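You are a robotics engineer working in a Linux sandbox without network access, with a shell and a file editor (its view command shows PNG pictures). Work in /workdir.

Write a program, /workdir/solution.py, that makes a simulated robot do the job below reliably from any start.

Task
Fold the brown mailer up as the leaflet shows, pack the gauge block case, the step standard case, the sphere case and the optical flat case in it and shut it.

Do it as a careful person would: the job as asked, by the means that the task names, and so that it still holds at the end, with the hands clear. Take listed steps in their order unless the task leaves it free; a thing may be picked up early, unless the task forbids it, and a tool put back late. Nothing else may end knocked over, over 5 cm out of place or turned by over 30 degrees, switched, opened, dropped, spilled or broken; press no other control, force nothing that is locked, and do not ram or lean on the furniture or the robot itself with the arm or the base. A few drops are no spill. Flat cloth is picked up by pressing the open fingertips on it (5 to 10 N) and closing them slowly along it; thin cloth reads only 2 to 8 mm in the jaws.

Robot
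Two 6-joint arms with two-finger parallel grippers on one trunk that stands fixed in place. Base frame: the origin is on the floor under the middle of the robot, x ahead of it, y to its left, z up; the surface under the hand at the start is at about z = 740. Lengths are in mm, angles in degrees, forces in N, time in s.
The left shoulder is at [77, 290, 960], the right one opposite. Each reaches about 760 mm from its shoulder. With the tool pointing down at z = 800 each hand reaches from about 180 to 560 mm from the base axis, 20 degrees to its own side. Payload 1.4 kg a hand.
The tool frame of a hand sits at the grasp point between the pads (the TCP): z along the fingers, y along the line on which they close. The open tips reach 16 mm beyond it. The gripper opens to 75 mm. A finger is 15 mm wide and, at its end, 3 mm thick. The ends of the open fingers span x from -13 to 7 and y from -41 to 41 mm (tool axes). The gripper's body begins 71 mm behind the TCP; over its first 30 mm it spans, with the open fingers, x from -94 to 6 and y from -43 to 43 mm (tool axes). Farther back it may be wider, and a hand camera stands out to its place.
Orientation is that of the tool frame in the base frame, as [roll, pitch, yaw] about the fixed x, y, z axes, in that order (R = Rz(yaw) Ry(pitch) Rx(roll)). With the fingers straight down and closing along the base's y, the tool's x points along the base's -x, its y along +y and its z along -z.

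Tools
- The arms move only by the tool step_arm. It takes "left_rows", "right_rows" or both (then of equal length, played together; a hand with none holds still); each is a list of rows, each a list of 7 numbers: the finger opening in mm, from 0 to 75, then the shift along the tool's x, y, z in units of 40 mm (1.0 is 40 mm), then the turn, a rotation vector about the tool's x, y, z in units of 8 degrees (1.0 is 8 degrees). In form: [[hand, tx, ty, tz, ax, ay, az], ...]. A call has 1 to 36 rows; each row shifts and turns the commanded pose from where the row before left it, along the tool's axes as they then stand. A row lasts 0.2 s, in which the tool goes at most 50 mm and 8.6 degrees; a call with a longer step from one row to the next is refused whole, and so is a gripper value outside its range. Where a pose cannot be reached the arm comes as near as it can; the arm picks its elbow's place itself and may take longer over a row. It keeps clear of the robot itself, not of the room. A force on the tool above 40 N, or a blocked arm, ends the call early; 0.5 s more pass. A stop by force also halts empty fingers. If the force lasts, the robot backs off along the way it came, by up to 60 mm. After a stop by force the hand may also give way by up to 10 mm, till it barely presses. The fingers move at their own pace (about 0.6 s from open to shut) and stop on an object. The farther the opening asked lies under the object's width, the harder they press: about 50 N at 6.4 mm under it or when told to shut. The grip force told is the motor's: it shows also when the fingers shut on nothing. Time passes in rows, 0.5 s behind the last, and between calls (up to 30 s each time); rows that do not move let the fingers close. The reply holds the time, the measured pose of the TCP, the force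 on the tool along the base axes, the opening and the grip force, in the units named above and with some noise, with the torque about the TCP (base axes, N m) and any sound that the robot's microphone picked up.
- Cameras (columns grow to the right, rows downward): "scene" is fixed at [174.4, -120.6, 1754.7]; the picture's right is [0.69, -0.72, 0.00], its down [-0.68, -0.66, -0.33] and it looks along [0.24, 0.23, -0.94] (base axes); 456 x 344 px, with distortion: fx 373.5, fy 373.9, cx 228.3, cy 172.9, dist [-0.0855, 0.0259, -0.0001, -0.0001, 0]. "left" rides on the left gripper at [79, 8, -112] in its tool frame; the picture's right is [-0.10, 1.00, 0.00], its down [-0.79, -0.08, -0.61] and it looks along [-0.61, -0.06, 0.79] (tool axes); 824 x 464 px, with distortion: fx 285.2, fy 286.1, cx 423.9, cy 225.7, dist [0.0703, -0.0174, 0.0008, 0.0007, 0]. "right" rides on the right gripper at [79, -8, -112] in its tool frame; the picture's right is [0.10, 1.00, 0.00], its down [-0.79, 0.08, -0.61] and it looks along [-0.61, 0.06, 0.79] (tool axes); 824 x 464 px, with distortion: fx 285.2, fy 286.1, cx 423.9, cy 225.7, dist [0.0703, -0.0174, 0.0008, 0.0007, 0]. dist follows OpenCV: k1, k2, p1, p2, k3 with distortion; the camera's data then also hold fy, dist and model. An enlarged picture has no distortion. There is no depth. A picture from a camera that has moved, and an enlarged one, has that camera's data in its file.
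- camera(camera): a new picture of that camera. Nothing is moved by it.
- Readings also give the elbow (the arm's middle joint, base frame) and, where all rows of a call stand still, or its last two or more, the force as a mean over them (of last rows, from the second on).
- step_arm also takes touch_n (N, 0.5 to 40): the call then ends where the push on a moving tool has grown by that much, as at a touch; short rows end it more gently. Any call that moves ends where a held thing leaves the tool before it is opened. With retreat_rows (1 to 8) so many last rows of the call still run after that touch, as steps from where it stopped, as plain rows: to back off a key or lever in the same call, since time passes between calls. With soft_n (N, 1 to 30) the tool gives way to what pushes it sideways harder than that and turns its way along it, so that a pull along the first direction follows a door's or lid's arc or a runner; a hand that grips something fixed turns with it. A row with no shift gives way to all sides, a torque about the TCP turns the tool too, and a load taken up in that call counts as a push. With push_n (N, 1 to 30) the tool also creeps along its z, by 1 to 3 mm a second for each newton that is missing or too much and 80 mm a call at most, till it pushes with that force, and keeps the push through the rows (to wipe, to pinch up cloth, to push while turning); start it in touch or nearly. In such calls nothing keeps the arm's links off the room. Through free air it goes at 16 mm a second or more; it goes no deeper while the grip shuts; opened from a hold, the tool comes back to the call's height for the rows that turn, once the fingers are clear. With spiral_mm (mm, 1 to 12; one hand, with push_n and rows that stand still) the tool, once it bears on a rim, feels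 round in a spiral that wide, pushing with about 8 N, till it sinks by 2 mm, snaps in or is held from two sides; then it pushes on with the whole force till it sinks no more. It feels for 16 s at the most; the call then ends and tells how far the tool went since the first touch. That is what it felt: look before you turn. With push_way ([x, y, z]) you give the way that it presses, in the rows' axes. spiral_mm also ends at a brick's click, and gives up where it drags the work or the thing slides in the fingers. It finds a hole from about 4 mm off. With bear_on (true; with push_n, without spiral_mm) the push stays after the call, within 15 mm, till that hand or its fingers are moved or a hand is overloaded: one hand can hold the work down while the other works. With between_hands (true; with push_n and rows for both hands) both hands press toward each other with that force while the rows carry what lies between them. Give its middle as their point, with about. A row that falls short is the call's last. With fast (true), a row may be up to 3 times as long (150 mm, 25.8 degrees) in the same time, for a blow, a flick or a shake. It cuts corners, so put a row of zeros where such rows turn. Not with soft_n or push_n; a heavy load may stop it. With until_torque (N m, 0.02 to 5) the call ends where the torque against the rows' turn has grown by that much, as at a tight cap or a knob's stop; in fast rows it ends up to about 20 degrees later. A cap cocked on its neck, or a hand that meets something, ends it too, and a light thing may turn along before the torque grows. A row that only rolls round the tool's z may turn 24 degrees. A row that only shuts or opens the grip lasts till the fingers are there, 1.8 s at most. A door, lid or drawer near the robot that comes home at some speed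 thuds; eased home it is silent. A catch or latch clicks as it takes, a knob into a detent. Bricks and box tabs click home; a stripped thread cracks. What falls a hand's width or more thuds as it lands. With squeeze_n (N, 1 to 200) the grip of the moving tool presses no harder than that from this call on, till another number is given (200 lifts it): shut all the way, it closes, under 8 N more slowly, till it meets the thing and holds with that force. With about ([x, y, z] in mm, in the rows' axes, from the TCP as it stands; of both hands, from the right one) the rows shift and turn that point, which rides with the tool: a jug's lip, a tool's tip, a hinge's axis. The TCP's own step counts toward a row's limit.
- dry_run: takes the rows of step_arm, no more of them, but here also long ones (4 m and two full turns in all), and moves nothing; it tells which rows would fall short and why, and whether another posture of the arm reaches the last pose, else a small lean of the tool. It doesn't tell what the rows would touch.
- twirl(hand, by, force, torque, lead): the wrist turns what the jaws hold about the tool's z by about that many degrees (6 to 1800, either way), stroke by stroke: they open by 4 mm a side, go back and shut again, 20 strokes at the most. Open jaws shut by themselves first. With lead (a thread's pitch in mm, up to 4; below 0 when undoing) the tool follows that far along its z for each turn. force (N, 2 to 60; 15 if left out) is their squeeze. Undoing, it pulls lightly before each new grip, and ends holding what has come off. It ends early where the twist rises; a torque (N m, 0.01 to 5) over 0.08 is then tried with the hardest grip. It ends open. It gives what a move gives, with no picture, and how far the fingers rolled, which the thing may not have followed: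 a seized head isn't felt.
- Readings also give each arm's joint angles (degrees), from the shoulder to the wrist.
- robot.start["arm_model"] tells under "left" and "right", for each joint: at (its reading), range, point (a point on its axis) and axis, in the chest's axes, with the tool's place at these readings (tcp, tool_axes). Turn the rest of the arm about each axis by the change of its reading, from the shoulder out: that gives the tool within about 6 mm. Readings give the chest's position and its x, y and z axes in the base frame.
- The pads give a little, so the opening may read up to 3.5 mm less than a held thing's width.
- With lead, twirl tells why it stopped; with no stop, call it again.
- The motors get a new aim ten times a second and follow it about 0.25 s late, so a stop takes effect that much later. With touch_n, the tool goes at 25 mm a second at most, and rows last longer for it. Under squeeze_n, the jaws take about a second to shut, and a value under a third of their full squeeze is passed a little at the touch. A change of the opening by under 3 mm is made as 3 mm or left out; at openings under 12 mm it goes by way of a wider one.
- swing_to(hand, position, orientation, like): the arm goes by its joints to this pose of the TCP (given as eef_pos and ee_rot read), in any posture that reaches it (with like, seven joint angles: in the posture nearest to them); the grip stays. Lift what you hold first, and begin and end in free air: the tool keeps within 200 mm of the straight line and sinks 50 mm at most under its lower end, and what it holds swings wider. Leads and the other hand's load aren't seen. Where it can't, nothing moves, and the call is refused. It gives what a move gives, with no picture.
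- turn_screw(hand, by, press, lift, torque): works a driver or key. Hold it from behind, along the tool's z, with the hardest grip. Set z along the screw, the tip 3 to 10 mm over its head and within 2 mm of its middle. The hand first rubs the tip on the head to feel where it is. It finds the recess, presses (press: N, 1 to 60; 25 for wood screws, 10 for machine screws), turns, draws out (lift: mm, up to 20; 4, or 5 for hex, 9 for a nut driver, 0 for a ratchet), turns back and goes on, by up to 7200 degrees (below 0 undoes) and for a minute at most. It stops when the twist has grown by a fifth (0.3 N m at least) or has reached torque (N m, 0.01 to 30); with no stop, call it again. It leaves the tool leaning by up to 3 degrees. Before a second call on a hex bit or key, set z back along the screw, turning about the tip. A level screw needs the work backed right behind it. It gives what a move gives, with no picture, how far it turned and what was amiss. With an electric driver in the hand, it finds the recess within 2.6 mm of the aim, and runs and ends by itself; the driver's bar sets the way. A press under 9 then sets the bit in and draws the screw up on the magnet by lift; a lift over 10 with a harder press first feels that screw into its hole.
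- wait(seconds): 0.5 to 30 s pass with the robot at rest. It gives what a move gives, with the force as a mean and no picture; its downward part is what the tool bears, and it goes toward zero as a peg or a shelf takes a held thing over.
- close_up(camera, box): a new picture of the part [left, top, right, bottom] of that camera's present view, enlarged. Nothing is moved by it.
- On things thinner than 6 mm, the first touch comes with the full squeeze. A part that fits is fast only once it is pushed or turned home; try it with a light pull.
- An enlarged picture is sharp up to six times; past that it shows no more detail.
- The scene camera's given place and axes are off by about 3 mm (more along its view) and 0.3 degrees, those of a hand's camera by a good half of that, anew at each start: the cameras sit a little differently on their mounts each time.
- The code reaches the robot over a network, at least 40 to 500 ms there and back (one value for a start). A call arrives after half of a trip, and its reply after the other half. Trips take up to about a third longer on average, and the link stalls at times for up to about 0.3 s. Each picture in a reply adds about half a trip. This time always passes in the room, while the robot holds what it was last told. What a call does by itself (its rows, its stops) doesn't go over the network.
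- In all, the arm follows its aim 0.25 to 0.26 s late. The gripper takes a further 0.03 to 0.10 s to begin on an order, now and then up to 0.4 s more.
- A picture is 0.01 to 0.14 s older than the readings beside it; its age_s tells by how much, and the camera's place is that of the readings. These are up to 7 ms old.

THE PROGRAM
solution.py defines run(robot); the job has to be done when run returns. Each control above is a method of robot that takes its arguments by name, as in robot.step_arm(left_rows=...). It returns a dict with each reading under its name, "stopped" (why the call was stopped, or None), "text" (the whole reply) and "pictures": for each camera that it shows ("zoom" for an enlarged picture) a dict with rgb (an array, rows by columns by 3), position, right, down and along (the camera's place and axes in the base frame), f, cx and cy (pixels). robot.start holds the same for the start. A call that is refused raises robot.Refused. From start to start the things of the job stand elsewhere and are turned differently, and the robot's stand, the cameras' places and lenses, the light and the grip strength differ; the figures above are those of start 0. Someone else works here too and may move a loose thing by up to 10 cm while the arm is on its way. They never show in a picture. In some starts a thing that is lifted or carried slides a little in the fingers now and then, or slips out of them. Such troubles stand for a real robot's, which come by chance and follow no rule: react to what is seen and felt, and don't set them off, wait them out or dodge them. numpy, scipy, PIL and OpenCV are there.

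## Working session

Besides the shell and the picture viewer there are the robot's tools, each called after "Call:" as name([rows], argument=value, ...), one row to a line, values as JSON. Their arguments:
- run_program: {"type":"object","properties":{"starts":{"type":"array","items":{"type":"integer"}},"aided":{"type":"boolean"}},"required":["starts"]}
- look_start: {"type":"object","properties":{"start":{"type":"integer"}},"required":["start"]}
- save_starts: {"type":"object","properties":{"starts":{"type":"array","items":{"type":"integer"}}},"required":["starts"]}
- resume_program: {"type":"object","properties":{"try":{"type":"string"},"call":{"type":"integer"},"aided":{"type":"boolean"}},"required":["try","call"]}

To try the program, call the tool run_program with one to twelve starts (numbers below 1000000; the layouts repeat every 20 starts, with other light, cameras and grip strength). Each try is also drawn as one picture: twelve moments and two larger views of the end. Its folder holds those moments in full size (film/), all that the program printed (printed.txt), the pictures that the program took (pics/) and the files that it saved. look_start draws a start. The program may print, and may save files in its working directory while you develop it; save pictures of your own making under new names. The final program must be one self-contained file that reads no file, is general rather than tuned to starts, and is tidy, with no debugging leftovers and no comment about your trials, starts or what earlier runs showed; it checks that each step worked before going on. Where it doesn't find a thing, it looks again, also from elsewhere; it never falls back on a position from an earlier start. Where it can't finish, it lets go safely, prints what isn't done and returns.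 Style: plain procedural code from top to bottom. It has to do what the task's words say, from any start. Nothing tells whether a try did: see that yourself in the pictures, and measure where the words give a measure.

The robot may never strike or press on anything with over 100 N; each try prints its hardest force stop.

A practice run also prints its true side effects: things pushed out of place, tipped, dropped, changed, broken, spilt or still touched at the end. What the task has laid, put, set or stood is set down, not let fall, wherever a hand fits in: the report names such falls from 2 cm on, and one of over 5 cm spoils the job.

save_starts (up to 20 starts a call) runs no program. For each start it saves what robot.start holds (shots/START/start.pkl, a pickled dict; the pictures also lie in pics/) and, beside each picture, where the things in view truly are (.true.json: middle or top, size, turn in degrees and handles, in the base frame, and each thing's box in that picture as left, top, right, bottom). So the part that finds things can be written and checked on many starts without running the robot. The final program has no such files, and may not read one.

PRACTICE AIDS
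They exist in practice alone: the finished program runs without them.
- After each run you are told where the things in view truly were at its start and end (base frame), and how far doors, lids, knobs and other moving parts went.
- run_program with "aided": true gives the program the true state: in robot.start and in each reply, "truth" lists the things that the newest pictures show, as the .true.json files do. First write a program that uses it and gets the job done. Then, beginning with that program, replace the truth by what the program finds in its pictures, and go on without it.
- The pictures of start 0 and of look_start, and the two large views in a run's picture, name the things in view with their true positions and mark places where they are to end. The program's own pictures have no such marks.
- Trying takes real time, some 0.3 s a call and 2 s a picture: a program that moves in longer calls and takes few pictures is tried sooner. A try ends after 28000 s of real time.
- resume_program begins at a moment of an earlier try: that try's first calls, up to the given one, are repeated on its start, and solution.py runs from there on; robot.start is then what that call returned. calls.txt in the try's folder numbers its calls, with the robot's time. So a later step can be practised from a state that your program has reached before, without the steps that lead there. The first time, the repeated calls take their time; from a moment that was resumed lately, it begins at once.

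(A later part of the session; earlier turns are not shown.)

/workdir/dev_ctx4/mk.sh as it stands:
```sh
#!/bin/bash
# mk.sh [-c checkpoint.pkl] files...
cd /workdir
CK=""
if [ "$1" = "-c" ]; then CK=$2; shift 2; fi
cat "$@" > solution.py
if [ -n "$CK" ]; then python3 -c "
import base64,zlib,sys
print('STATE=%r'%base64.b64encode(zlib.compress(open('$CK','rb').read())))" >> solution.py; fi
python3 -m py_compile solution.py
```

```bash
cd /workdir; ls; ls dev; wc -l dev/p*.py dev/dbg.py; cat dev/r.sh
```

```text
__pycache__
dev
dev_ctx4
pics
runs
shots
solution.py
start0
all.py
calib1.py
calib2.py
calib3.py
calib_fit.pkl
card.py
colors.py
data.py
dbg.py
e1.py
e10.py
e11.py
e12.py
e13.py
e14.py
e15.py
e16.py
e17.py
e18.py
e19.py
e2.py
e20.py
e21.py
e22.py
e23.py
e23_ok.py
e24.py
e25.py
e26.py
e27.py
e28.py
e29.py
e3.py
e30.py
e4.py
e5.py
e6.py
e7.py
e7b.py
e8.py
e9.py
geo.py
gripview.py
kin.py
layouts.py
lib0.py
lint.py
mk.sh
mosaic.py
off.py
p1.py
p2.py
p3.py
p4.py
p5.py
p6.py
p7.py
r.sh
t_cases.py
tile.py
  292 dev/p1.py
  401 dev/p2.py
   77 dev/p3.py
  347 dev/p4.py
  204 dev/p5.py
  131 dev/p6.py
   22 dev/p7.py
  101 dev/dbg.py
 1575 total
#!/bin/bash
# r.sh RUN CALL exp | r.sh - - exp  -> builds solution.py from the parts + dbg + experiment
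cd /workdir
P=$(ls dev/p[0-9].py)
if [ "$1" = "-" ]; then dev/mk.sh $P dev/dbg.py dev/$3.py; else
dev/mk.sh -c $(ls runs/$1_*/ck_$2.pkl | head -1) $P dev/dbg.py dev/$3.py; fi
python3 dev/lint.py
```

```bash
cd /workdir; cat dev/p1.py
```

```text
"""Folds the brown mailer, packs the four cases in it and shuts it.

Frames: the world is the base frame with the table top at z = TABLE. The mailer's frame lies on the table under the
middle of its floor: u runs toward the lid, v to the left and w up. Lengths are in mm and angles in degrees.
"""
from types import SimpleNamespace

import cv2
import numpy as np
from scipy.optimize import least_squares
from scipy.spatial.transform import Rotation

TABLE = 740.0
HANDS = ('left', 'right')
SIGN = {'left': 1, 'right': -1}
OTHER = {'left': 'right', 'right': 'left'}
UP = np.array([0.0, 0.0, 1.0])

job = SimpleNamespace()


class Unfinished(Exception):
    """A step did not work, and the job cannot go on."""


# ---------------------------------------------------------------- poses

def unit(v):
    v = np.asarray(v, float)
    return v / np.linalg.norm(v)


def pose(p, R=np.eye(3)):
    T = np.eye(4)
    T[:3, :3], T[:3, 3] = R, p
    return T


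def invert(T):
    return pose(-T[:3, :3].T @ T[:3, 3], T[:3, :3].T)


def turn(axis, degrees):
    x, y, z = axis
    c, s = np.cos(np.radians(degrees)), np.sin(np.radians(degrees))
    k = 1 - c
    return np.array([[c + x * x * k, x * y * k - z * s, x * z * k + y * s],
                     [y * x * k + z * s, c + y * y * k, y * z * k - x * s],
                     [z * x * k - y * s, z * y * k + x * s, c + z * z * k]])


def turn_of(vector):
    """The rotation of a rotation vector in degrees."""
    return cv2.Rodrigues(np.radians(np.asarray(vector, float)))[0]


def vector_of(R):
    return np.degrees(Rotation.from_matrix(R).as_rotvec())


def carry(T, X):
    return np.asarray(X, float) @ T[:3, :3].T + T[:3, 3]


def nudge(T, d):
    """T shifted and turned a little along its own axes."""
    return T @ pose(d[:3], turn_of(d[3:]))


def blend(A, B, s):
    return pose(A[:3, 3] * (1 - s) + B[:3, 3] * s, A[:3, :3] @ turn_of(vector_of(A[:3, :3].T @ B[:3, :3]) * s))


def apart(A, B):
    return np.linalg.norm(A[:3, 3] - B[:3, 3]), np.linalg.norm(vector_of(A[:3, :3].T @ B[:3, :3]))


def on_table(x, y, yaw):
    return pose([x, y, TABLE], turn(UP, yaw))


def attitude(yaw=0.0, pitch=0.0, roll=0.0):
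    """Fingers down; pitch points them away from the camera's side, roll toward the tool's +y."""
    return turn(UP, yaw) @ turn((1, 0, 0), roll) @ turn((0, 1, 0), -pitch) @ np.diag([-1.0, 1.0, -1.0])


def tool_at(place, R, point=(0, 0, 16)):
    """The tool pose that puts a point of the tool at a place."""
    return pose(np.asarray(place, float) - R @ np.asarray(point, float), R)


# ---------------------------------------------------------------- arms

JOINTS = [0, 1, 3, 4, 5, 6]
STIFFNESS = np.radians([80.0, 80.0, 80.0, 10.0, 10.0, 10.0])     # N m a degree
FRICTION_LAG = np.array([0.1, 0.32, 0.19, 0.15, 0.25, 0.2])      # degrees
# The ways in which an arm differs from its readings: joint zeros, tool mount, base mount and sag under its weight.
USUAL_ERRORS = np.r_[np.zeros(16), 1.3, 0.0, 0.067, 0.0, 0.5, 0.72]
ERROR_SPREAD = np.r_[1, 1, 1, 2, 2, 2, 2, 2, 2, 0.4, 0.4, 1, 8, 8, 3, 0.5, 0.7, 1.2, 0.015, 0.02, 0.12, 0.15]


def make_arm(start, hand):
    model, chest = start['arm_model'][hand], np.array(start['chest position'])
    U, _, V = np.linalg.svd(np.array(model['tool_axes']).T)
    arm = SimpleNamespace(
        at=np.array(model['at'])[JOINTS], limits=np.array(model['range'])[JOINTS],
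        points=np.array(model['point'])[JOINTS] + chest, axes=np.array([unit(model['axis'][j]) for j in JOINTS]),
        tool=pose(np.array(model['tcp']) + chest, U @ V), errors=USUAL_ERRORS.copy(), bias=np.zeros(6),
        lag=np.zeros(6), seat=np.eye(4), grip=0, command=read_pose(start, hand),
        load=np.zeros(6), flex=np.zeros(6), views=[], adrift=False)
    arm.q = solve(arm, arm.command, arm.at)[0]
    arm.aim = true_pose(arm, arm.q)
    return arm


def read_pose(reply, hand):
    return pose(reply[hand + '_eef_pos'], Rotation.from_euler('xyz', reply[hand + '_ee_rot'], degrees=True).as_matrix())


def chain(arm, q):
    """The tool's pose as the motors tell it, with every joint's axis and a point on it."""
    R, p, axes, points = np.eye(3), np.zeros(3), [], []
    for axis, point, angle in zip(arm.axes, arm.points, q - arm.at):
        axes.append(R @ axis)
        points.append(R @ point + p)
        Q = turn(axis, angle)
        R, p = R @ Q, p + R @ (point - Q @ point)
    return pose(p, R) @ arm.tool, np.array(axes), np.array(points)


def jacobian(axes, points, place):
    return np.vstack([np.cross(axes, place - points).T, axes.T])


def weight_torques(arm, q):
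    T, axes, points = chain(arm, q)
    centres = np.array([points[0], points[1:3].mean(0), points[2:4].mean(0), points[4], points[5],
                        carry(T, [-44, 0, -85])])
    masses = np.array([0, 1.2, 1.0, 0.45, 0.35, 0.7])
    beyond = np.cumsum(masses[::-1])[::-1, None]
    levers = np.cumsum((centres * masses[:, None])[::-1], 0)[::-1] - points * beyond
    return (levers[:, 0] * axes[:, 1] - levers[:, 1] * axes[:, 0]) * 0.00981


def true_pose(arm, q, errors=None, torques=None):
    """Where the tool truly is at these joint readings."""
    e = arm.errors if errors is None else errors
    torques = weight_torques(arm, q) if torques is None else torques
    T = nudge(chain(arm, q + e[:6] + np.r_[0, e[18:22], 0] * torques)[0], e[6:12])
    middle = pose([400, 0, TABLE])
    return invert(nudge(middle, e[12:18]) @ invert(middle)) @ T


def solve(arm, T, q):
    """Joint readings for a pose as the motors tell it, and how far they fall short."""
    scale = np.array([1, 1, 1, 150, 150, 150.0])
    for _ in range(40):
        F, axes, points = chain(arm, q)
        miss = np.r_[T[:3, 3] - F[:3, 3], np.radians(vector_of(T[:3, :3] @ F[:3, :3].T))] * scale
        if np.abs(miss).max() < 0.03:
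            break
        J = jacobian(axes, points, F[:3, 3]) * scale[:, None]
        step = np.degrees(np.linalg.solve(J.T @ J + 25 * np.eye(6), J.T @ miss))
        q = np.clip(q + step * min(1, 25 / np.abs(step).max()), *arm.limits.T)
    return q, np.linalg.norm(miss)


def solve_true(arm, T, q):
    """Joint readings at which the tool truly lies at T, and how far they fall short."""
    for _ in range(3):
        before = q
        q, short = solve(arm, T @ invert(true_pose(arm, q)) @ chain(arm, q)[0], q)
        if np.abs(q - before).max() < 3:
            break
    return q, short


def room_in_joints(hand, T):
    """How many degrees the joints have left at a pose; below zero where it is out of reach."""
    arm = job.arms[hand]
    q, short = solve_true(arm, T, np.array([25.0, 45, 80, 45, 90, 0]))
    return -short if short > 0.5 else min((q - arm.limits[:, 0]).min(), (arm.limits[:, 1] - q).min(), q[2] - 12)


def ease(hand, T):
    """How well a pose suits the arm: the room in its joints, or less where the hand comes near the trunk."""
    return min(room_in_joints(hand, T), (carry(T, [(98, 0, -121), (-44, 0, -230)])[:, 0].min() - 140) / 3)


def joints_now(hand):
    return solve(job.arms[hand], read_pose(job.reply, hand), np.array(job.reply[hand + '_joint angles'])[JOINTS])[0]


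def where(hand):
    arm = job.arms[hand]
    return true_pose(arm, joints_now(hand) - arm.flex)


def command_for(arm, T, load):
    """Moves the arm's plan on to T. Gives the pose to command so that it gets there, pressing with the load."""
    q = solve_true(arm, T, arm.q)[0]
    arm.lag = np.clip(arm.lag + (q - arm.q) / 0.5, -1, 1)
    arm.q, arm.aim = q, T
    _, axes, points = chain(arm, q)
    push = jacobian(axes, points, carry(T, load[3:]))[:3].T @ load[:3] / 1000
    arm.flex = push * np.r_[0, arm.errors[18:22], 0]
    return chain(arm, np.clip(q + arm.bias + arm.lag * FRICTION_LAG + push / STIFFNESS + arm.flex, *arm.limits.T))[0]


def row_between(A, B, grip):
    D = invert(A) @ B
    return [float(x) for x in np.r_[grip, D[:3, 3] / 40, vector_of(D[:3, :3]) / 8]]


def move(ways, step=30.0, **options):
    """Takes each hand through its list of stops, together. A stop is a pose, or a pose with a force and the point of
    the tool that is to exert it. Tells whether the hands got through without being stopped."""
    ways = {hand: way if isinstance(way, list) else [way] for hand, way in ways.items()}
    commands = {hand: [job.arms[hand].command] for hand in ways}
    for i in range(max(map(len, ways.values()))):
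        legs = {}
        for hand, way in ways.items():
            arm, stop = job.arms[hand], way[min(i, len(way) - 1)]
            T, load = (stop[0], np.r_[stop[1], stop[2]]) if isinstance(stop, tuple) else (stop, np.r_[0, 0, 0, arm.load[3:]])
            legs[hand] = arm.aim, T, np.r_[arm.load[:3], arm.load[3:] if arm.load[:3].any() else load[3:]], load
            arm.load = load
        count = 1
        for A, B, before, after in legs.values():
            far, turned = apart(A, B)
            count = max(count, int(np.ceil(max(far / step, turned / min(6.5, step / 2), np.linalg.norm(after[:3] - before[:3]) / min(5, step / 3)))))
        for hand, (A, B, before, after) in legs.items():
            for s in np.arange(1, count + 1) / count:
                commands[hand].append(command_for(job.arms[hand], blend(A, B, s), before + (after - before) * s))
    return play(commands, **options)


def play(commands, **options):
    """Sends the commanded poses as rows, cut to the length that a row may have."""
    hands = list(commands)
    poses = [[commands[hand][0] for hand in hands]]
    for i in range(1, len(commands[hands[0]])):
        pairs = [commands[hand][i - 1:i + 1] for hand in hands]
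        count = int(max(max(apart(A, B)[0] / 48, apart(A, B)[1] / 8.3) for A, B in pairs)) + 1
        poses += [[blend(A, B, s) for A, B in pairs] for s in np.arange(1, count + 1) / count]
    for first in range(0, len(poses) - 1, 36):
        part = poses[first:first + 37]
        rows = {hand + '_rows': [row_between(a[k], b[k], job.arms[hand].grip) for a, b in zip(part, part[1:])]
                for k, hand in enumerate(hands)}
        job.reply = job.robot.step_arm(**rows, **options)
        job.heard += job.reply.get('heard', '')
        for k, hand in enumerate(hands):
            job.arms[hand].command = part[-1][k]
        if job.reply['stopped'] or any('out of reach' in key for key in job.reply):
            for hand in HANDS if job.reply['stopped'] else hands:
                arm = job.arms[hand]
                arm.load, arm.flex, arm.adrift = np.zeros(6), np.zeros(6), True
                arm.command, arm.q, arm.aim = read_pose(job.reply, hand), joints_now(hand), where(hand)
            return False
    return True


def settle(*hands, within=1.0):
    """Works off what hands in free air lag behind their aims."""
    for _ in range(3):
        off = [hand for hand in hands if apart(where(hand), job.arms[hand].aim)[0] > within]
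        if not off:
            break
        for hand in off:
            arm = job.arms[hand]
            miss = arm.q + arm.flex - joints_now(hand)
            arm.bias = np.clip(arm.bias + 0.8 * miss, -1.2, 1.2)
            arm.lag = np.where(np.abs(miss) > 0.08, np.sign(miss), arm.lag)
        move({hand: job.arms[hand].aim for hand in off})


def set_grip(hand, opening, **options):
    arm = job.arms[hand]
    arm.grip = opening
    return play({hand: [arm.command, arm.command]}, **options)


def resync(hand):
    """After a stop the commanded pose is known only roughly: commands it anew, in free air."""
    arm = job.arms[hand]
    if arm.adrift:
        try:
            angles = Rotation.from_matrix(arm.command[:3, :3]).as_euler('xyz', degrees=True)
            job.reply = job.robot.swing_to(hand=hand, position=arm.command[:3, 3].tolist(), orientation=angles.tolist(),
                                           like=job.reply[hand + '_joint angles'])
            arm.adrift, arm.bias = False, np.zeros(6)
        except job.robot.Refused:
            pass
```

```bash
cd /workdir; cat dev/p2.py
```

```text
# ---------------------------------------------------------------- the mailer's shape

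THICK = 3.0


def both_sides(half):
    return half + [(u, -v) for u, v in half[::-1]]


def make_panels():
    """For each panel: its parent, a point of its crease, the way out from the crease and its outline in the blank."""
    panels = {
        'floor': (None, (0, 0), (1, 0), both_sides([(-54, 88.2), (54, 88.2)])),
        'front': ('floor', (-54, 0), (-1, 0),
                  both_sides([(-100.3, 0.1), (-102.3, 6.3), (-106, 9.8), (-111.1, 11.2), (-111.1, 85), (-54, 85)])),
        'back': ('floor', (54, 0), (1, 0), both_sides([(54, 85), (112.2, 85)])),
        'lid': ('back', (112, 0), (1, 0), both_sides([(112.2, 77.3), (216.7, 77.3)])),
        'tuck': ('lid', (216.5, 0), (1, 0),
                 both_sides([(216.7, 72), (246, 72), (254.4, 70.3), (261.7, 65.4), (266.3, 58.4), (268.1, 50)]))}
    ear = [(57.3, 85), (57.3, 129.9), (61.3, 134), (93.4, 134), (107.5, 109.5), (109.2, 85)]
    paired = {
        'front ear': ('front', 85, [(-u, v) for u, v in ear]),
        'back ear': ('back', 85, ear),
        'outer': ('floor', 88.2, [(-53.8, 88.2), (-55.1, 95), (-55, 146.3), (55, 146.3), (55.1, 95), (53.8, 88.2)]),
        'top': ('outer', 146.3, [(-51, 146.3), (-50.5, 153), (50.5, 153), (51, 146.3)]),
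        'inner': ('top', 153, [(-50.5, 153), (-47.7, 208), (-39, 208), (-36.6, 210.6), (-19.8, 210.6), (-17.3, 208),
                               (17.3, 208), (19.8, 210.6), (36.6, 210.6), (39, 208), (47.7, 208), (50.5, 153)]),
        'wing': ('lid', 77, [(115.1, 77.3), (115.9, 84.5), (119.5, 92.7), (125.3, 100.5), (134.4, 109.2),
                             (147.5, 118.6), (159, 125.3), (192.5, 125.3), (209.9, 77.3)])}
    for side, s in SIGN.items():
        for name, (parent, v, outline) in paired.items():
            panels[side + ' ' + name] = (parent if parent in panels else side + ' ' + parent, (0, s * v), (0, s),
                                         [(a, s * b) for a, b in outline])
    return panels


def make_rim():
    """Points along the rim of every panel: their places, the rim's direction there and the panel's number."""
    places, ways, owners = [], [], []
    for k, name in enumerate(NAMES):
        corners = np.array(PANELS[name][3], float)
        for a, b in zip(corners, np.roll(corners, -1, 0)):
            count = int(np.linalg.norm(b - a) / 5)
            for s in (np.arange(count) + 0.5) / max(count, 1):
                places.append([*(a + (b - a) * s), 0])
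                ways.append([*unit(b - a), 0])
                owners.append(k)
    return np.array(places), np.array(ways), np.array(owners)


def make_outline(name):
    corners = np.array(PANELS[name][3], float)
    return np.vstack([np.linspace(a, b, max(1, int(np.linalg.norm(b - a) / 15)), endpoint=False)
                      for a, b in zip(corners, np.roll(corners, -1, 0))])


PANELS = make_panels()
NAMES = list(PANELS)
RIM, RIM_WAY, RIM_OWNER = make_rim()
OUTLINES = [make_outline(name) for name in NAMES]
OUTLINE = np.vstack([np.c_[outline, np.full(len(outline), THICK / 2)] for outline in OUTLINES])
OUTLINE_OWNER = np.repeat(np.arange(len(NAMES)), [len(outline) for outline in OUTLINES])


def panel_frames(angles):
    """Where each panel's flat coordinates go, in the mailer's frame, at these crease angles."""
    frames = {'floor': np.eye(4)}
    for name in NAMES[1:]:
        parent, crease, out, _ = PANELS[name]
        R, c = turn((out[1], -out[0], 0), angles.get(name, 0.0)), np.array([*crease, THICK / 2])
        frames[name] = frames[parent] @ pose(c - R @ c, R)
    return frames


# ---------------------------------------------------------------- pictures

def camera_pose(picture):
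    U, _, V = np.linalg.svd(np.array([picture['right'], picture['down'], picture['along']], float).T)
    return pose(picture['position'], U @ V)


def to_pixels(picture, X):
    """Pixels of points given in the camera's frame."""
    depth = np.maximum(X[..., 2], 1e-3)
    x, y = X[..., 0] / depth, X[..., 1] / depth
    if 'dist' in picture:
        k1, k2, p1, p2, _ = picture['dist']
        r2 = np.minimum(x * x + y * y, 3.5)
        g = 1 + k1 * r2 + k2 * r2 * r2
        x, y = x * g + 2 * p1 * x * y + p2 * (r2 + 2 * x * x), y * g + p1 * (r2 + 2 * y * y) + 2 * p2 * x * y
    return np.clip(np.stack([picture['f'] * x + picture['cx'], picture.get('fy', picture['f']) * y + picture['cy']], -1),
                   -5000, 5000)


def sample(image, pixels):
    return cv2.remap(image, pixels[..., 0].astype(np.float32), pixels[..., 1].astype(np.float32), cv2.INTER_LINEAR,
                     borderMode=cv2.BORDER_REPLICATE)


def fill_hull(image, pixels, value=1):
    cv2.fillConvexPoly(image, cv2.convexHull(np.round(pixels * 8).astype(np.int32)), value, shift=3)


def hand_shape(opening):
    """The corners of the two fingers and of the gripper's body, in the tool's frame."""
    finger = ((-6, 16, 3), (-22, -8, 8), (-52, -35, 18), (-90, -62, 27))
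    fingers = [[(x, s * (opening / 2 + y), z) for far, z, thick in finger for x in (far, 6) for y in (0, thick)] for s in (1, -1)]
    return fingers + [[(x, y, z) for x in (-94, 10) for y in (-54, 54) for z in (-60, -100)]]


def make_view(camera, picture, C, hidden):
    """A picture with its camera's pose and its colours, taken against those of the table top."""
    image = cv2.GaussianBlur(picture['rgb'].astype(np.float32), (0, 0), 0.8) + 2
    logs = np.log(image)
    warm, green, light = logs[..., 0] - logs[..., 2], logs[..., 1] - (logs[..., 0] + logs[..., 2]) / 2, image.mean(2)
    if camera not in job.tints:
        bright = light > 0.6 * np.percentile(light, 85)
        table = bright & (warm < np.percentile(warm[bright], 8) + 0.1)
        job.tints[camera] = [np.median(colour[table]) for colour in (warm, green, light)]
    warm, green, light = warm - job.tints[camera][0], green - job.tints[camera][1], light / job.tints[camera][2] * ~hidden
    card = (warm > 0.47) & (np.abs(green) < 0.14) & (light > 0.15)
    bare = (warm < 0.4) & (light > 0.5)
    evidence = cv2.resize(card.astype(np.float32) - bare, None, fx=0.25, fy=0.25, interpolation=cv2.INTER_AREA)
    return SimpleNamespace(picture=picture, C=C, warm=warm, green=green, light=light, card=card, bare=bare, evidence=evidence)


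def look(camera):
    picture = job.robot.camera(camera=camera)['pictures'][camera]
    hidden = np.zeros(picture['rgb'].shape[:2], np.uint8)
    if camera == 'scene':
        return make_view(camera, picture, camera_pose(picture), hidden > 0)
    mount = invert(read_pose(job.reply, camera)) @ camera_pose(picture) @ job.arms[camera].seat
    for part in hand_shape(job.reply[camera + '_opening']):
        fill_hull(hidden, to_pixels(picture, carry(invert(mount), part)))
    view = make_view(camera, picture, where(camera) @ mount, cv2.dilate(hidden, np.ones((9, 9), np.uint8)) > 0)
    view.mount = mount
    return view


def climb(score, start, steps, halvings):
    """Searches from start for the highest score, in ever smaller steps along each axis."""
    x, best = np.array(start, float), score(np.array(start, float))
    for scale in 0.5 ** np.arange(halvings + 1):
        for _ in range(8):
            before = best
            for step in np.vstack([np.diag(steps), -np.diag(steps)]) * scale:
                value = score(x + step)
                if value > best:
                    x, best = x + step, value
            if best == before:
                break
    return x, best


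# ---------------------------------------------------------------- finding the mailer

def silhouette(picture, frames):
    """The rim points on the mailer's outline, for panel frames in the camera's frame: their flat places, panels,
    pixels and outward normals."""
    rows, columns = picture['rgb'].shape[:2]
    mask = np.zeros((rows, columns), np.uint8)
    for T, outline in zip(frames, OUTLINES):
        for w in (0, THICK / 2, THICK):
            X = carry(T, np.c_[outline, np.full(len(outline), w)])
            if (X[:, 2] > 10).sum() > 2:
                cv2.fillPoly(mask, [np.round(to_pixels(picture, X[X[:, 2] > 10]) * 8).astype(np.int32)], 1, shift=3)
    middle = RIM + [0, 0, THICK / 2]
    X = placed(frames, middle, RIM_OWNER)
    pixels = to_pixels(picture, X)
    along = to_pixels(picture, placed(frames, middle + RIM_WAY, RIM_OWNER)) - pixels
    size = np.linalg.norm(along, axis=1)
    normals = np.c_[along[:, 1], -along[:, 0]] / np.maximum(size, 1e-6)[:, None]
    ok = ((X[:, 2] > 30) & (np.hypot(X[:, 0], X[:, 1]) < 1.7 * X[:, 2]) & (pixels > 5).all(1)
          & (pixels < [columns - 6, rows - 6]).all(1) & (size > 0.25 * picture['f'] / np.maximum(X[:, 2], 1)))
    rise = ((to_pixels(picture, placed(frames, RIM + [0, 0, THICK], RIM_OWNER)) - pixels) * normals).sum(1)
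    ahead, behind = [sample(mask, (pixels + s * (np.abs(rise) + 2.5)[:, None] * normals)[None])[0] for s in (1, -1)]
    ok &= ahead != behind
    outward = np.where(ahead < behind, 1, -1)
    places = np.c_[RIM[:, :2], np.where(rise * outward > 0, THICK, 0)]
    return (places[ok], RIM_OWNER[ok], to_pixels(picture, placed(frames, places, RIM_OWNER))[ok],
            (normals * outward[:, None])[ok])


def placed(frames, places, owners):
    return np.einsum('nij,nj->ni', frames[owners, :3, :3], places) + frames[owners, :3, 3]


def find_edges(view, pixels, normals, reach):
    """How far along each normal the card gives way to a lit background, and whether it does."""
    s = np.arange(-reach - 3, reach + 3.01, 0.5)
    line = pixels[:, None] + s[None, :, None] * normals[:, None]
    warm, light, green = sample(view.warm, line), sample(view.light, line), sample(view.green, line)
    inside, outside, slope, s = warm[:, :-12], warm[:, 12:], warm[:, 4:-8] - warm[:, 8:-4], s[6:-6]
    ok = (inside > 0.4) & (outside < 0.4) & (inside - outside > 0.25) & (light[:, 12:] > 0.45) & (green[:, :-12] > -0.14)
    k = np.clip(np.argmax(np.where(ok, slope * (1 - 0.4 * np.abs(s) / reach), -1), 1), 1, len(s) - 2)
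    i = np.arange(len(pixels))
    a, b, c = slope[i, k - 1], slope[i, k], slope[i, k + 1]
    return s[k] + 0.5 * np.clip(0.5 * (a - c) / np.minimum(a - 2 * b + c, -1e-4), -1, 1), ok[i, k] & (b > 0.13)


def frames_of(M, angles):
    return M @ np.array(list(panel_frames(angles).values()))


def align(views, frames_at, start, spread, reaches):
    """Lays the outline on the card's edges. frames_at gives the panels' frames in each camera for a set of numbers,
    which are expected within spread of zero. Gives the numbers, how sure each is and the edges' misses."""
    x, doubt, misses = np.array(start, float), np.array(spread, float), np.zeros(0)
    for reach in reaches:
        edges = []
        for view, frames in zip(views, frames_at(x)):
            places, owners, pixels, normals = silhouette(view.picture, frames)
            off, ok = find_edges(view, pixels, normals, reach) if len(pixels) else (np.zeros(0), np.zeros(0, bool))
            edges.append((places[ok], owners[ok], normals[ok], ((pixels * normals).sum(1) + off)[ok]))

        def misses_at(x):
            return np.concatenate([(to_pixels(view.picture, placed(frames, places, owners)) * normals).sum(1) - goal
                                   for view, frames, (places, owners, normals, goal) in zip(views, frames_at(x), edges)])

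        misses = misses_at(x)
        J = np.array([misses_at(x + d) - misses for d in np.eye(len(x)) * 0.01]).T / 0.01
        for _ in range(4):
            weight = 1 / (1 + (misses * 4 / reach) ** 2) / (0.4 + reach / 8) ** 2
            covariance = np.linalg.inv(J.T @ (J * weight[:, None]) + np.diag(np.power(spread, -2.0)))
            step = -covariance @ (J.T @ (weight * misses) + x / np.square(spread))
            x, misses, doubt = x + step, misses + J @ step, np.sqrt(np.diag(covariance))
    return x, doubt, misses


def covered(view, frames):
    """The part of a view's evidence that the mailer covers."""
    pixels = to_pixels(view.picture, placed(invert(view.C) @ frames, OUTLINE, OUTLINE_OWNER))
    mask = np.zeros(view.evidence.shape, np.uint8)
    for outline in np.split(np.round((pixels - 1.5) * 2).astype(np.int32), np.cumsum([len(o) for o in OUTLINES[:-1]])):
        cv2.fillPoly(mask, [outline], 1, shift=3)
    return mask


def agreement(views, M, angles):
    frames = frames_of(M, angles)
    return sum(view.evidence[covered(view, frames) > 0].sum() for view in views)


def disagreement(views):
    """The share of the mailer, as it is believed to be, that the views contradict."""
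    frames, wrong, seen = frames_of(job.M, job.angles), 0, 1
    for view in views:
        mask, spot = covered(view, frames), np.ones((3, 3), np.uint8)
        inside, around = view.evidence[cv2.erode(mask, spot) > 0], cv2.dilate(mask, spot, iterations=6) > cv2.dilate(mask, spot)
        wrong += (inside < -0.5).sum() + (view.evidence[around] > 0.9).sum()
        seen += (inside > 0.5).sum()
    return wrong / seen if seen > 100 else 1.0


def moved(M, x):
    return M @ pose([x[0], x[1], 0], turn(UP, x[2]))


def search_mailer(views, reach, turns):
    """Tries places all round the one where the mailer was expected, and takes the best."""
    def score(x):
        return agreement(views, moved(job.M, x), job.angles)

    steps = np.arange(-reach, reach + 1, 40)
    tries = sorted(((u, v, yaw) for u in steps for v in steps for yaw in range(-turns, turns + 1, 20)), key=score)
    job.M = moved(job.M, max((climb(score, x, (16, 16, 8), 3) for x in tries[-4:]), key=lambda found: found[1])[0])


def fit_mailer(views, loose):
    """Fits the mailer's pose and creases to the views. The loose creases may be far from their expected angles."""
    names = list(dict.fromkeys([*loose, *job.angles]))
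    expected = np.array([job.angles.get(name, 0.0) for name in names])
    spread = np.r_[30, 30, 15, [30 if name in loose else 4 for name in names], np.full(2 * len(views), 0.12)]
    count = 3 + len(names)

    def state(x):
        return moved(job.M, x), dict(zip(names, expected + x[3:]))

    def score(x):
        return agreement(views, *state(x)) - 2 * np.square(x / spread[:len(x)]).sum()

    def frames_at(x):
        frames = frames_of(*state(x[:count]))
        return [invert(nudge(view.C, np.r_[0, 0, 0, tilt, 0])) @ frames for view, tilt in zip(views, x[count:].reshape(-1, 2))]

    x = np.zeros(count)
    for _ in range(2):
        x[:3] = climb(lambda shift: score(np.r_[shift, x[3:]]), x[:3], (8, 8, 4), 2)[0]
        for k in range(3, 3 + len(loose)):
            x[k] = max(np.arange(-10, 146, 5) - expected[k - 3], key=lambda a: score(np.r_[x[:k], a, x[k + 1:]]))
    x, doubt, _ = align(views, frames_at, np.r_[x, np.zeros(2 * len(views))], spread, (10, 6, 4, 3))
    job.M, job.angles = state(x[:count])
    job.doubt = dict(zip(names, doubt[3:]))


def glance(hand):
    """Corrects the mailer's pose by a picture from where the hand is. Tells whether it lies where it was thought to."""
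    view = look(hand)
    x = align([view], lambda x: [invert(view.C) @ frames_of(moved(job.M, x), job.angles)], np.zeros(3), (2, 2, 0.4), (10, 6, 4))[0]
    job.M = moved(job.M, x)
    return disagreement([view]) < 0.1


# ---------------------------------------------------------------- calibration

def place_camera(view):
    """The camera's pose as the outline of the flat blank shows it, or None."""
    frames = frames_of(job.M, {})
    _, _, pixels, normals = silhouette(view.picture, invert(view.C) @ frames)
    if len(pixels) < 60:
        return None
    steps = np.arange(-48, 49, 3.0)
    shifts = np.stack(np.meshgrid(steps, steps), -1).reshape(-1, 1, 2)
    card, bare = [cv2.GaussianBlur(mask.astype(np.float32), (0, 0), 3) for mask in (view.card, view.bare)]
    score = (sample(card, pixels - 6 * normals + shifts) * sample(bare, pixels + 6 * normals + shifts)).sum(1)
    dx, dy = np.degrees(shifts[np.argmax(score), 0] / view.picture['f']) * 0.85
    x, _, misses = align([view], lambda x: [invert(nudge(view.C, x)) @ frames], (0, 0, 0, dy, -dx, 0),
                         (20, 20, 20, 5, 5, 5), (16, 12, 8, 6, 4, 3))
    good = np.abs(misses) < 1
    return nudge(view.C, x) if good.sum() > 70 and good.mean() > 0.75 else None


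def camera_shift(views):
    """How the camera sits off its told place, from where the tip of the shut fingers shows in these views."""
    tip = carry(invert(views[0].mount), (6, 0, 16))
    expected = to_pixels(views[0].picture, tip)
    grid = np.stack(np.meshgrid(np.arange(-120, 121), np.arange(-100, 161)), -1) / 8 + expected
    grey = np.percentile([sample(view.picture['rgb'].mean(2).astype(np.float32), grid) for view in views], 70, axis=0)
    dark = grey < (np.median(grey[:20]) + np.percentile(grey[-40:], 10)) / 2
    top = np.argmax(dark.sum(1) > 24)
    off = np.array([grid[top + 24:top + 80][dark[top + 24:top + 80]][:, 0].mean(), grid[top, 0, 1]]) - expected
    return pose(np.r_[-off * tip[2] / views[0].picture['f'], 0]) if np.abs(off).max() < 9 else np.eye(4)


def parked(hand):
    return pose([300, SIGN[hand] * 300, 985], attitude())


def fit_errors(arm):
    """Fits the arm's errors to the poses that its camera saw. Gives each view's miss in mm."""
    torques = [weight_torques(arm, q) for q, _ in arm.views]

    def misses(x):
        errors = USUAL_ERRORS + x * ERROR_SPREAD
        offs = [invert(true_pose(arm, q, errors, t)) @ T for (q, T), t in zip(arm.views, torques)]
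        return np.concatenate([np.r_[D[:3, 3] / 0.7, cv2.Rodrigues(D[:3, :3])[0].ravel() * 400] for D in offs] + [x * 0.5])

    found = least_squares(misses, (arm.errors - USUAL_ERRORS) / ERROR_SPREAD, loss='soft_l1', f_scale=2.0, max_nfev=30,
                          diff_step=1e-3)
    arm.errors = USUAL_ERRORS + found.x * ERROR_SPREAD
    arm.aim = true_pose(arm, arm.q)
    return np.linalg.norm(found.fun[:-len(found.x)].reshape(-1, 6)[:, :3], axis=1) * 0.7


def calibrate(hand):
    """Looks at the flat blank from the postures that the job uses, and learns where the hand truly is."""
    arm, s = job.arms[hand], SIGN[hand]
    arm.views, arm.grip, views = [], 0, []
    stops = [(-20, 110, 170, 0, 10, 0), (-60, 170, 90, 10, 0, -20), (0, 170, 80, -60, 10, 0), (10, 150, 120, -85, 40, 10),
             (70, 120, 100, -100, 25, 0), (130, 60, 130, -70, 10, 15), (40, 0, 90, -30, 0, 20), (-30, -40, 110, -10, 25, -15),
             (-80, 10, 80, 20, 20, 0), (-60, 60, 70, -80, 30, -15), (0, 90, 70, -90, 0, 15), (20, 220, 195, -15, 5, 0)]
    for u, v, w, yaw, pitch, roll in stops:
        T = pose(job.M[:3, 3]) @ tool_at([u, s * v, w], attitude(s * yaw, pitch, s * roll))
        if ease(hand, T) < 3:
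            continue
        move({hand: [T, T]}, step=40)
        views.append(look(hand))
        C = place_camera(views[-1])
        if C is not None:
            arm.views.append((joints_now(hand), C @ invert(views[-1].mount)))
            if len(arm.views) == 1:
                fit_errors(arm)
    move({hand: parked(hand)}, step=40)
    if len(arm.views) < 5:
        return False
    shift, mount = camera_shift(views), views[0].mount
    arm.seat = arm.seat @ shift
    arm.views = [(q, T @ mount @ invert(mount @ shift)) for q, T in arm.views]
    return np.sort(fit_errors(arm))[-2] < 2.5


def find_blank(known=False):
    """Finds the flat blank and calibrates both arms on it. It has to lie still from the first picture to the last."""
    for _ in range(4):
        move({hand: [parked(hand)] * 2 for hand in HANDS}, step=40)
        if not known:
            job.M = on_table(400, 0, 0)
            views = [look(camera) for camera in (*HANDS, 'scene')]
            search_mailer(views, 200, 60)
            fit_mailer(views[2:], ())
        if all(calibrate(hand) for hand in HANDS):
            before = job.M
            move({'left': [parked('left')] * 2})
            fit_mailer([look('left')], ())
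            if apart(before, job.M)[0] < 6 and apart(before, job.M)[1] < 1.5:
                job.M = before
                return
        known = False
    raise Unfinished('the flat mailer was not found')
```

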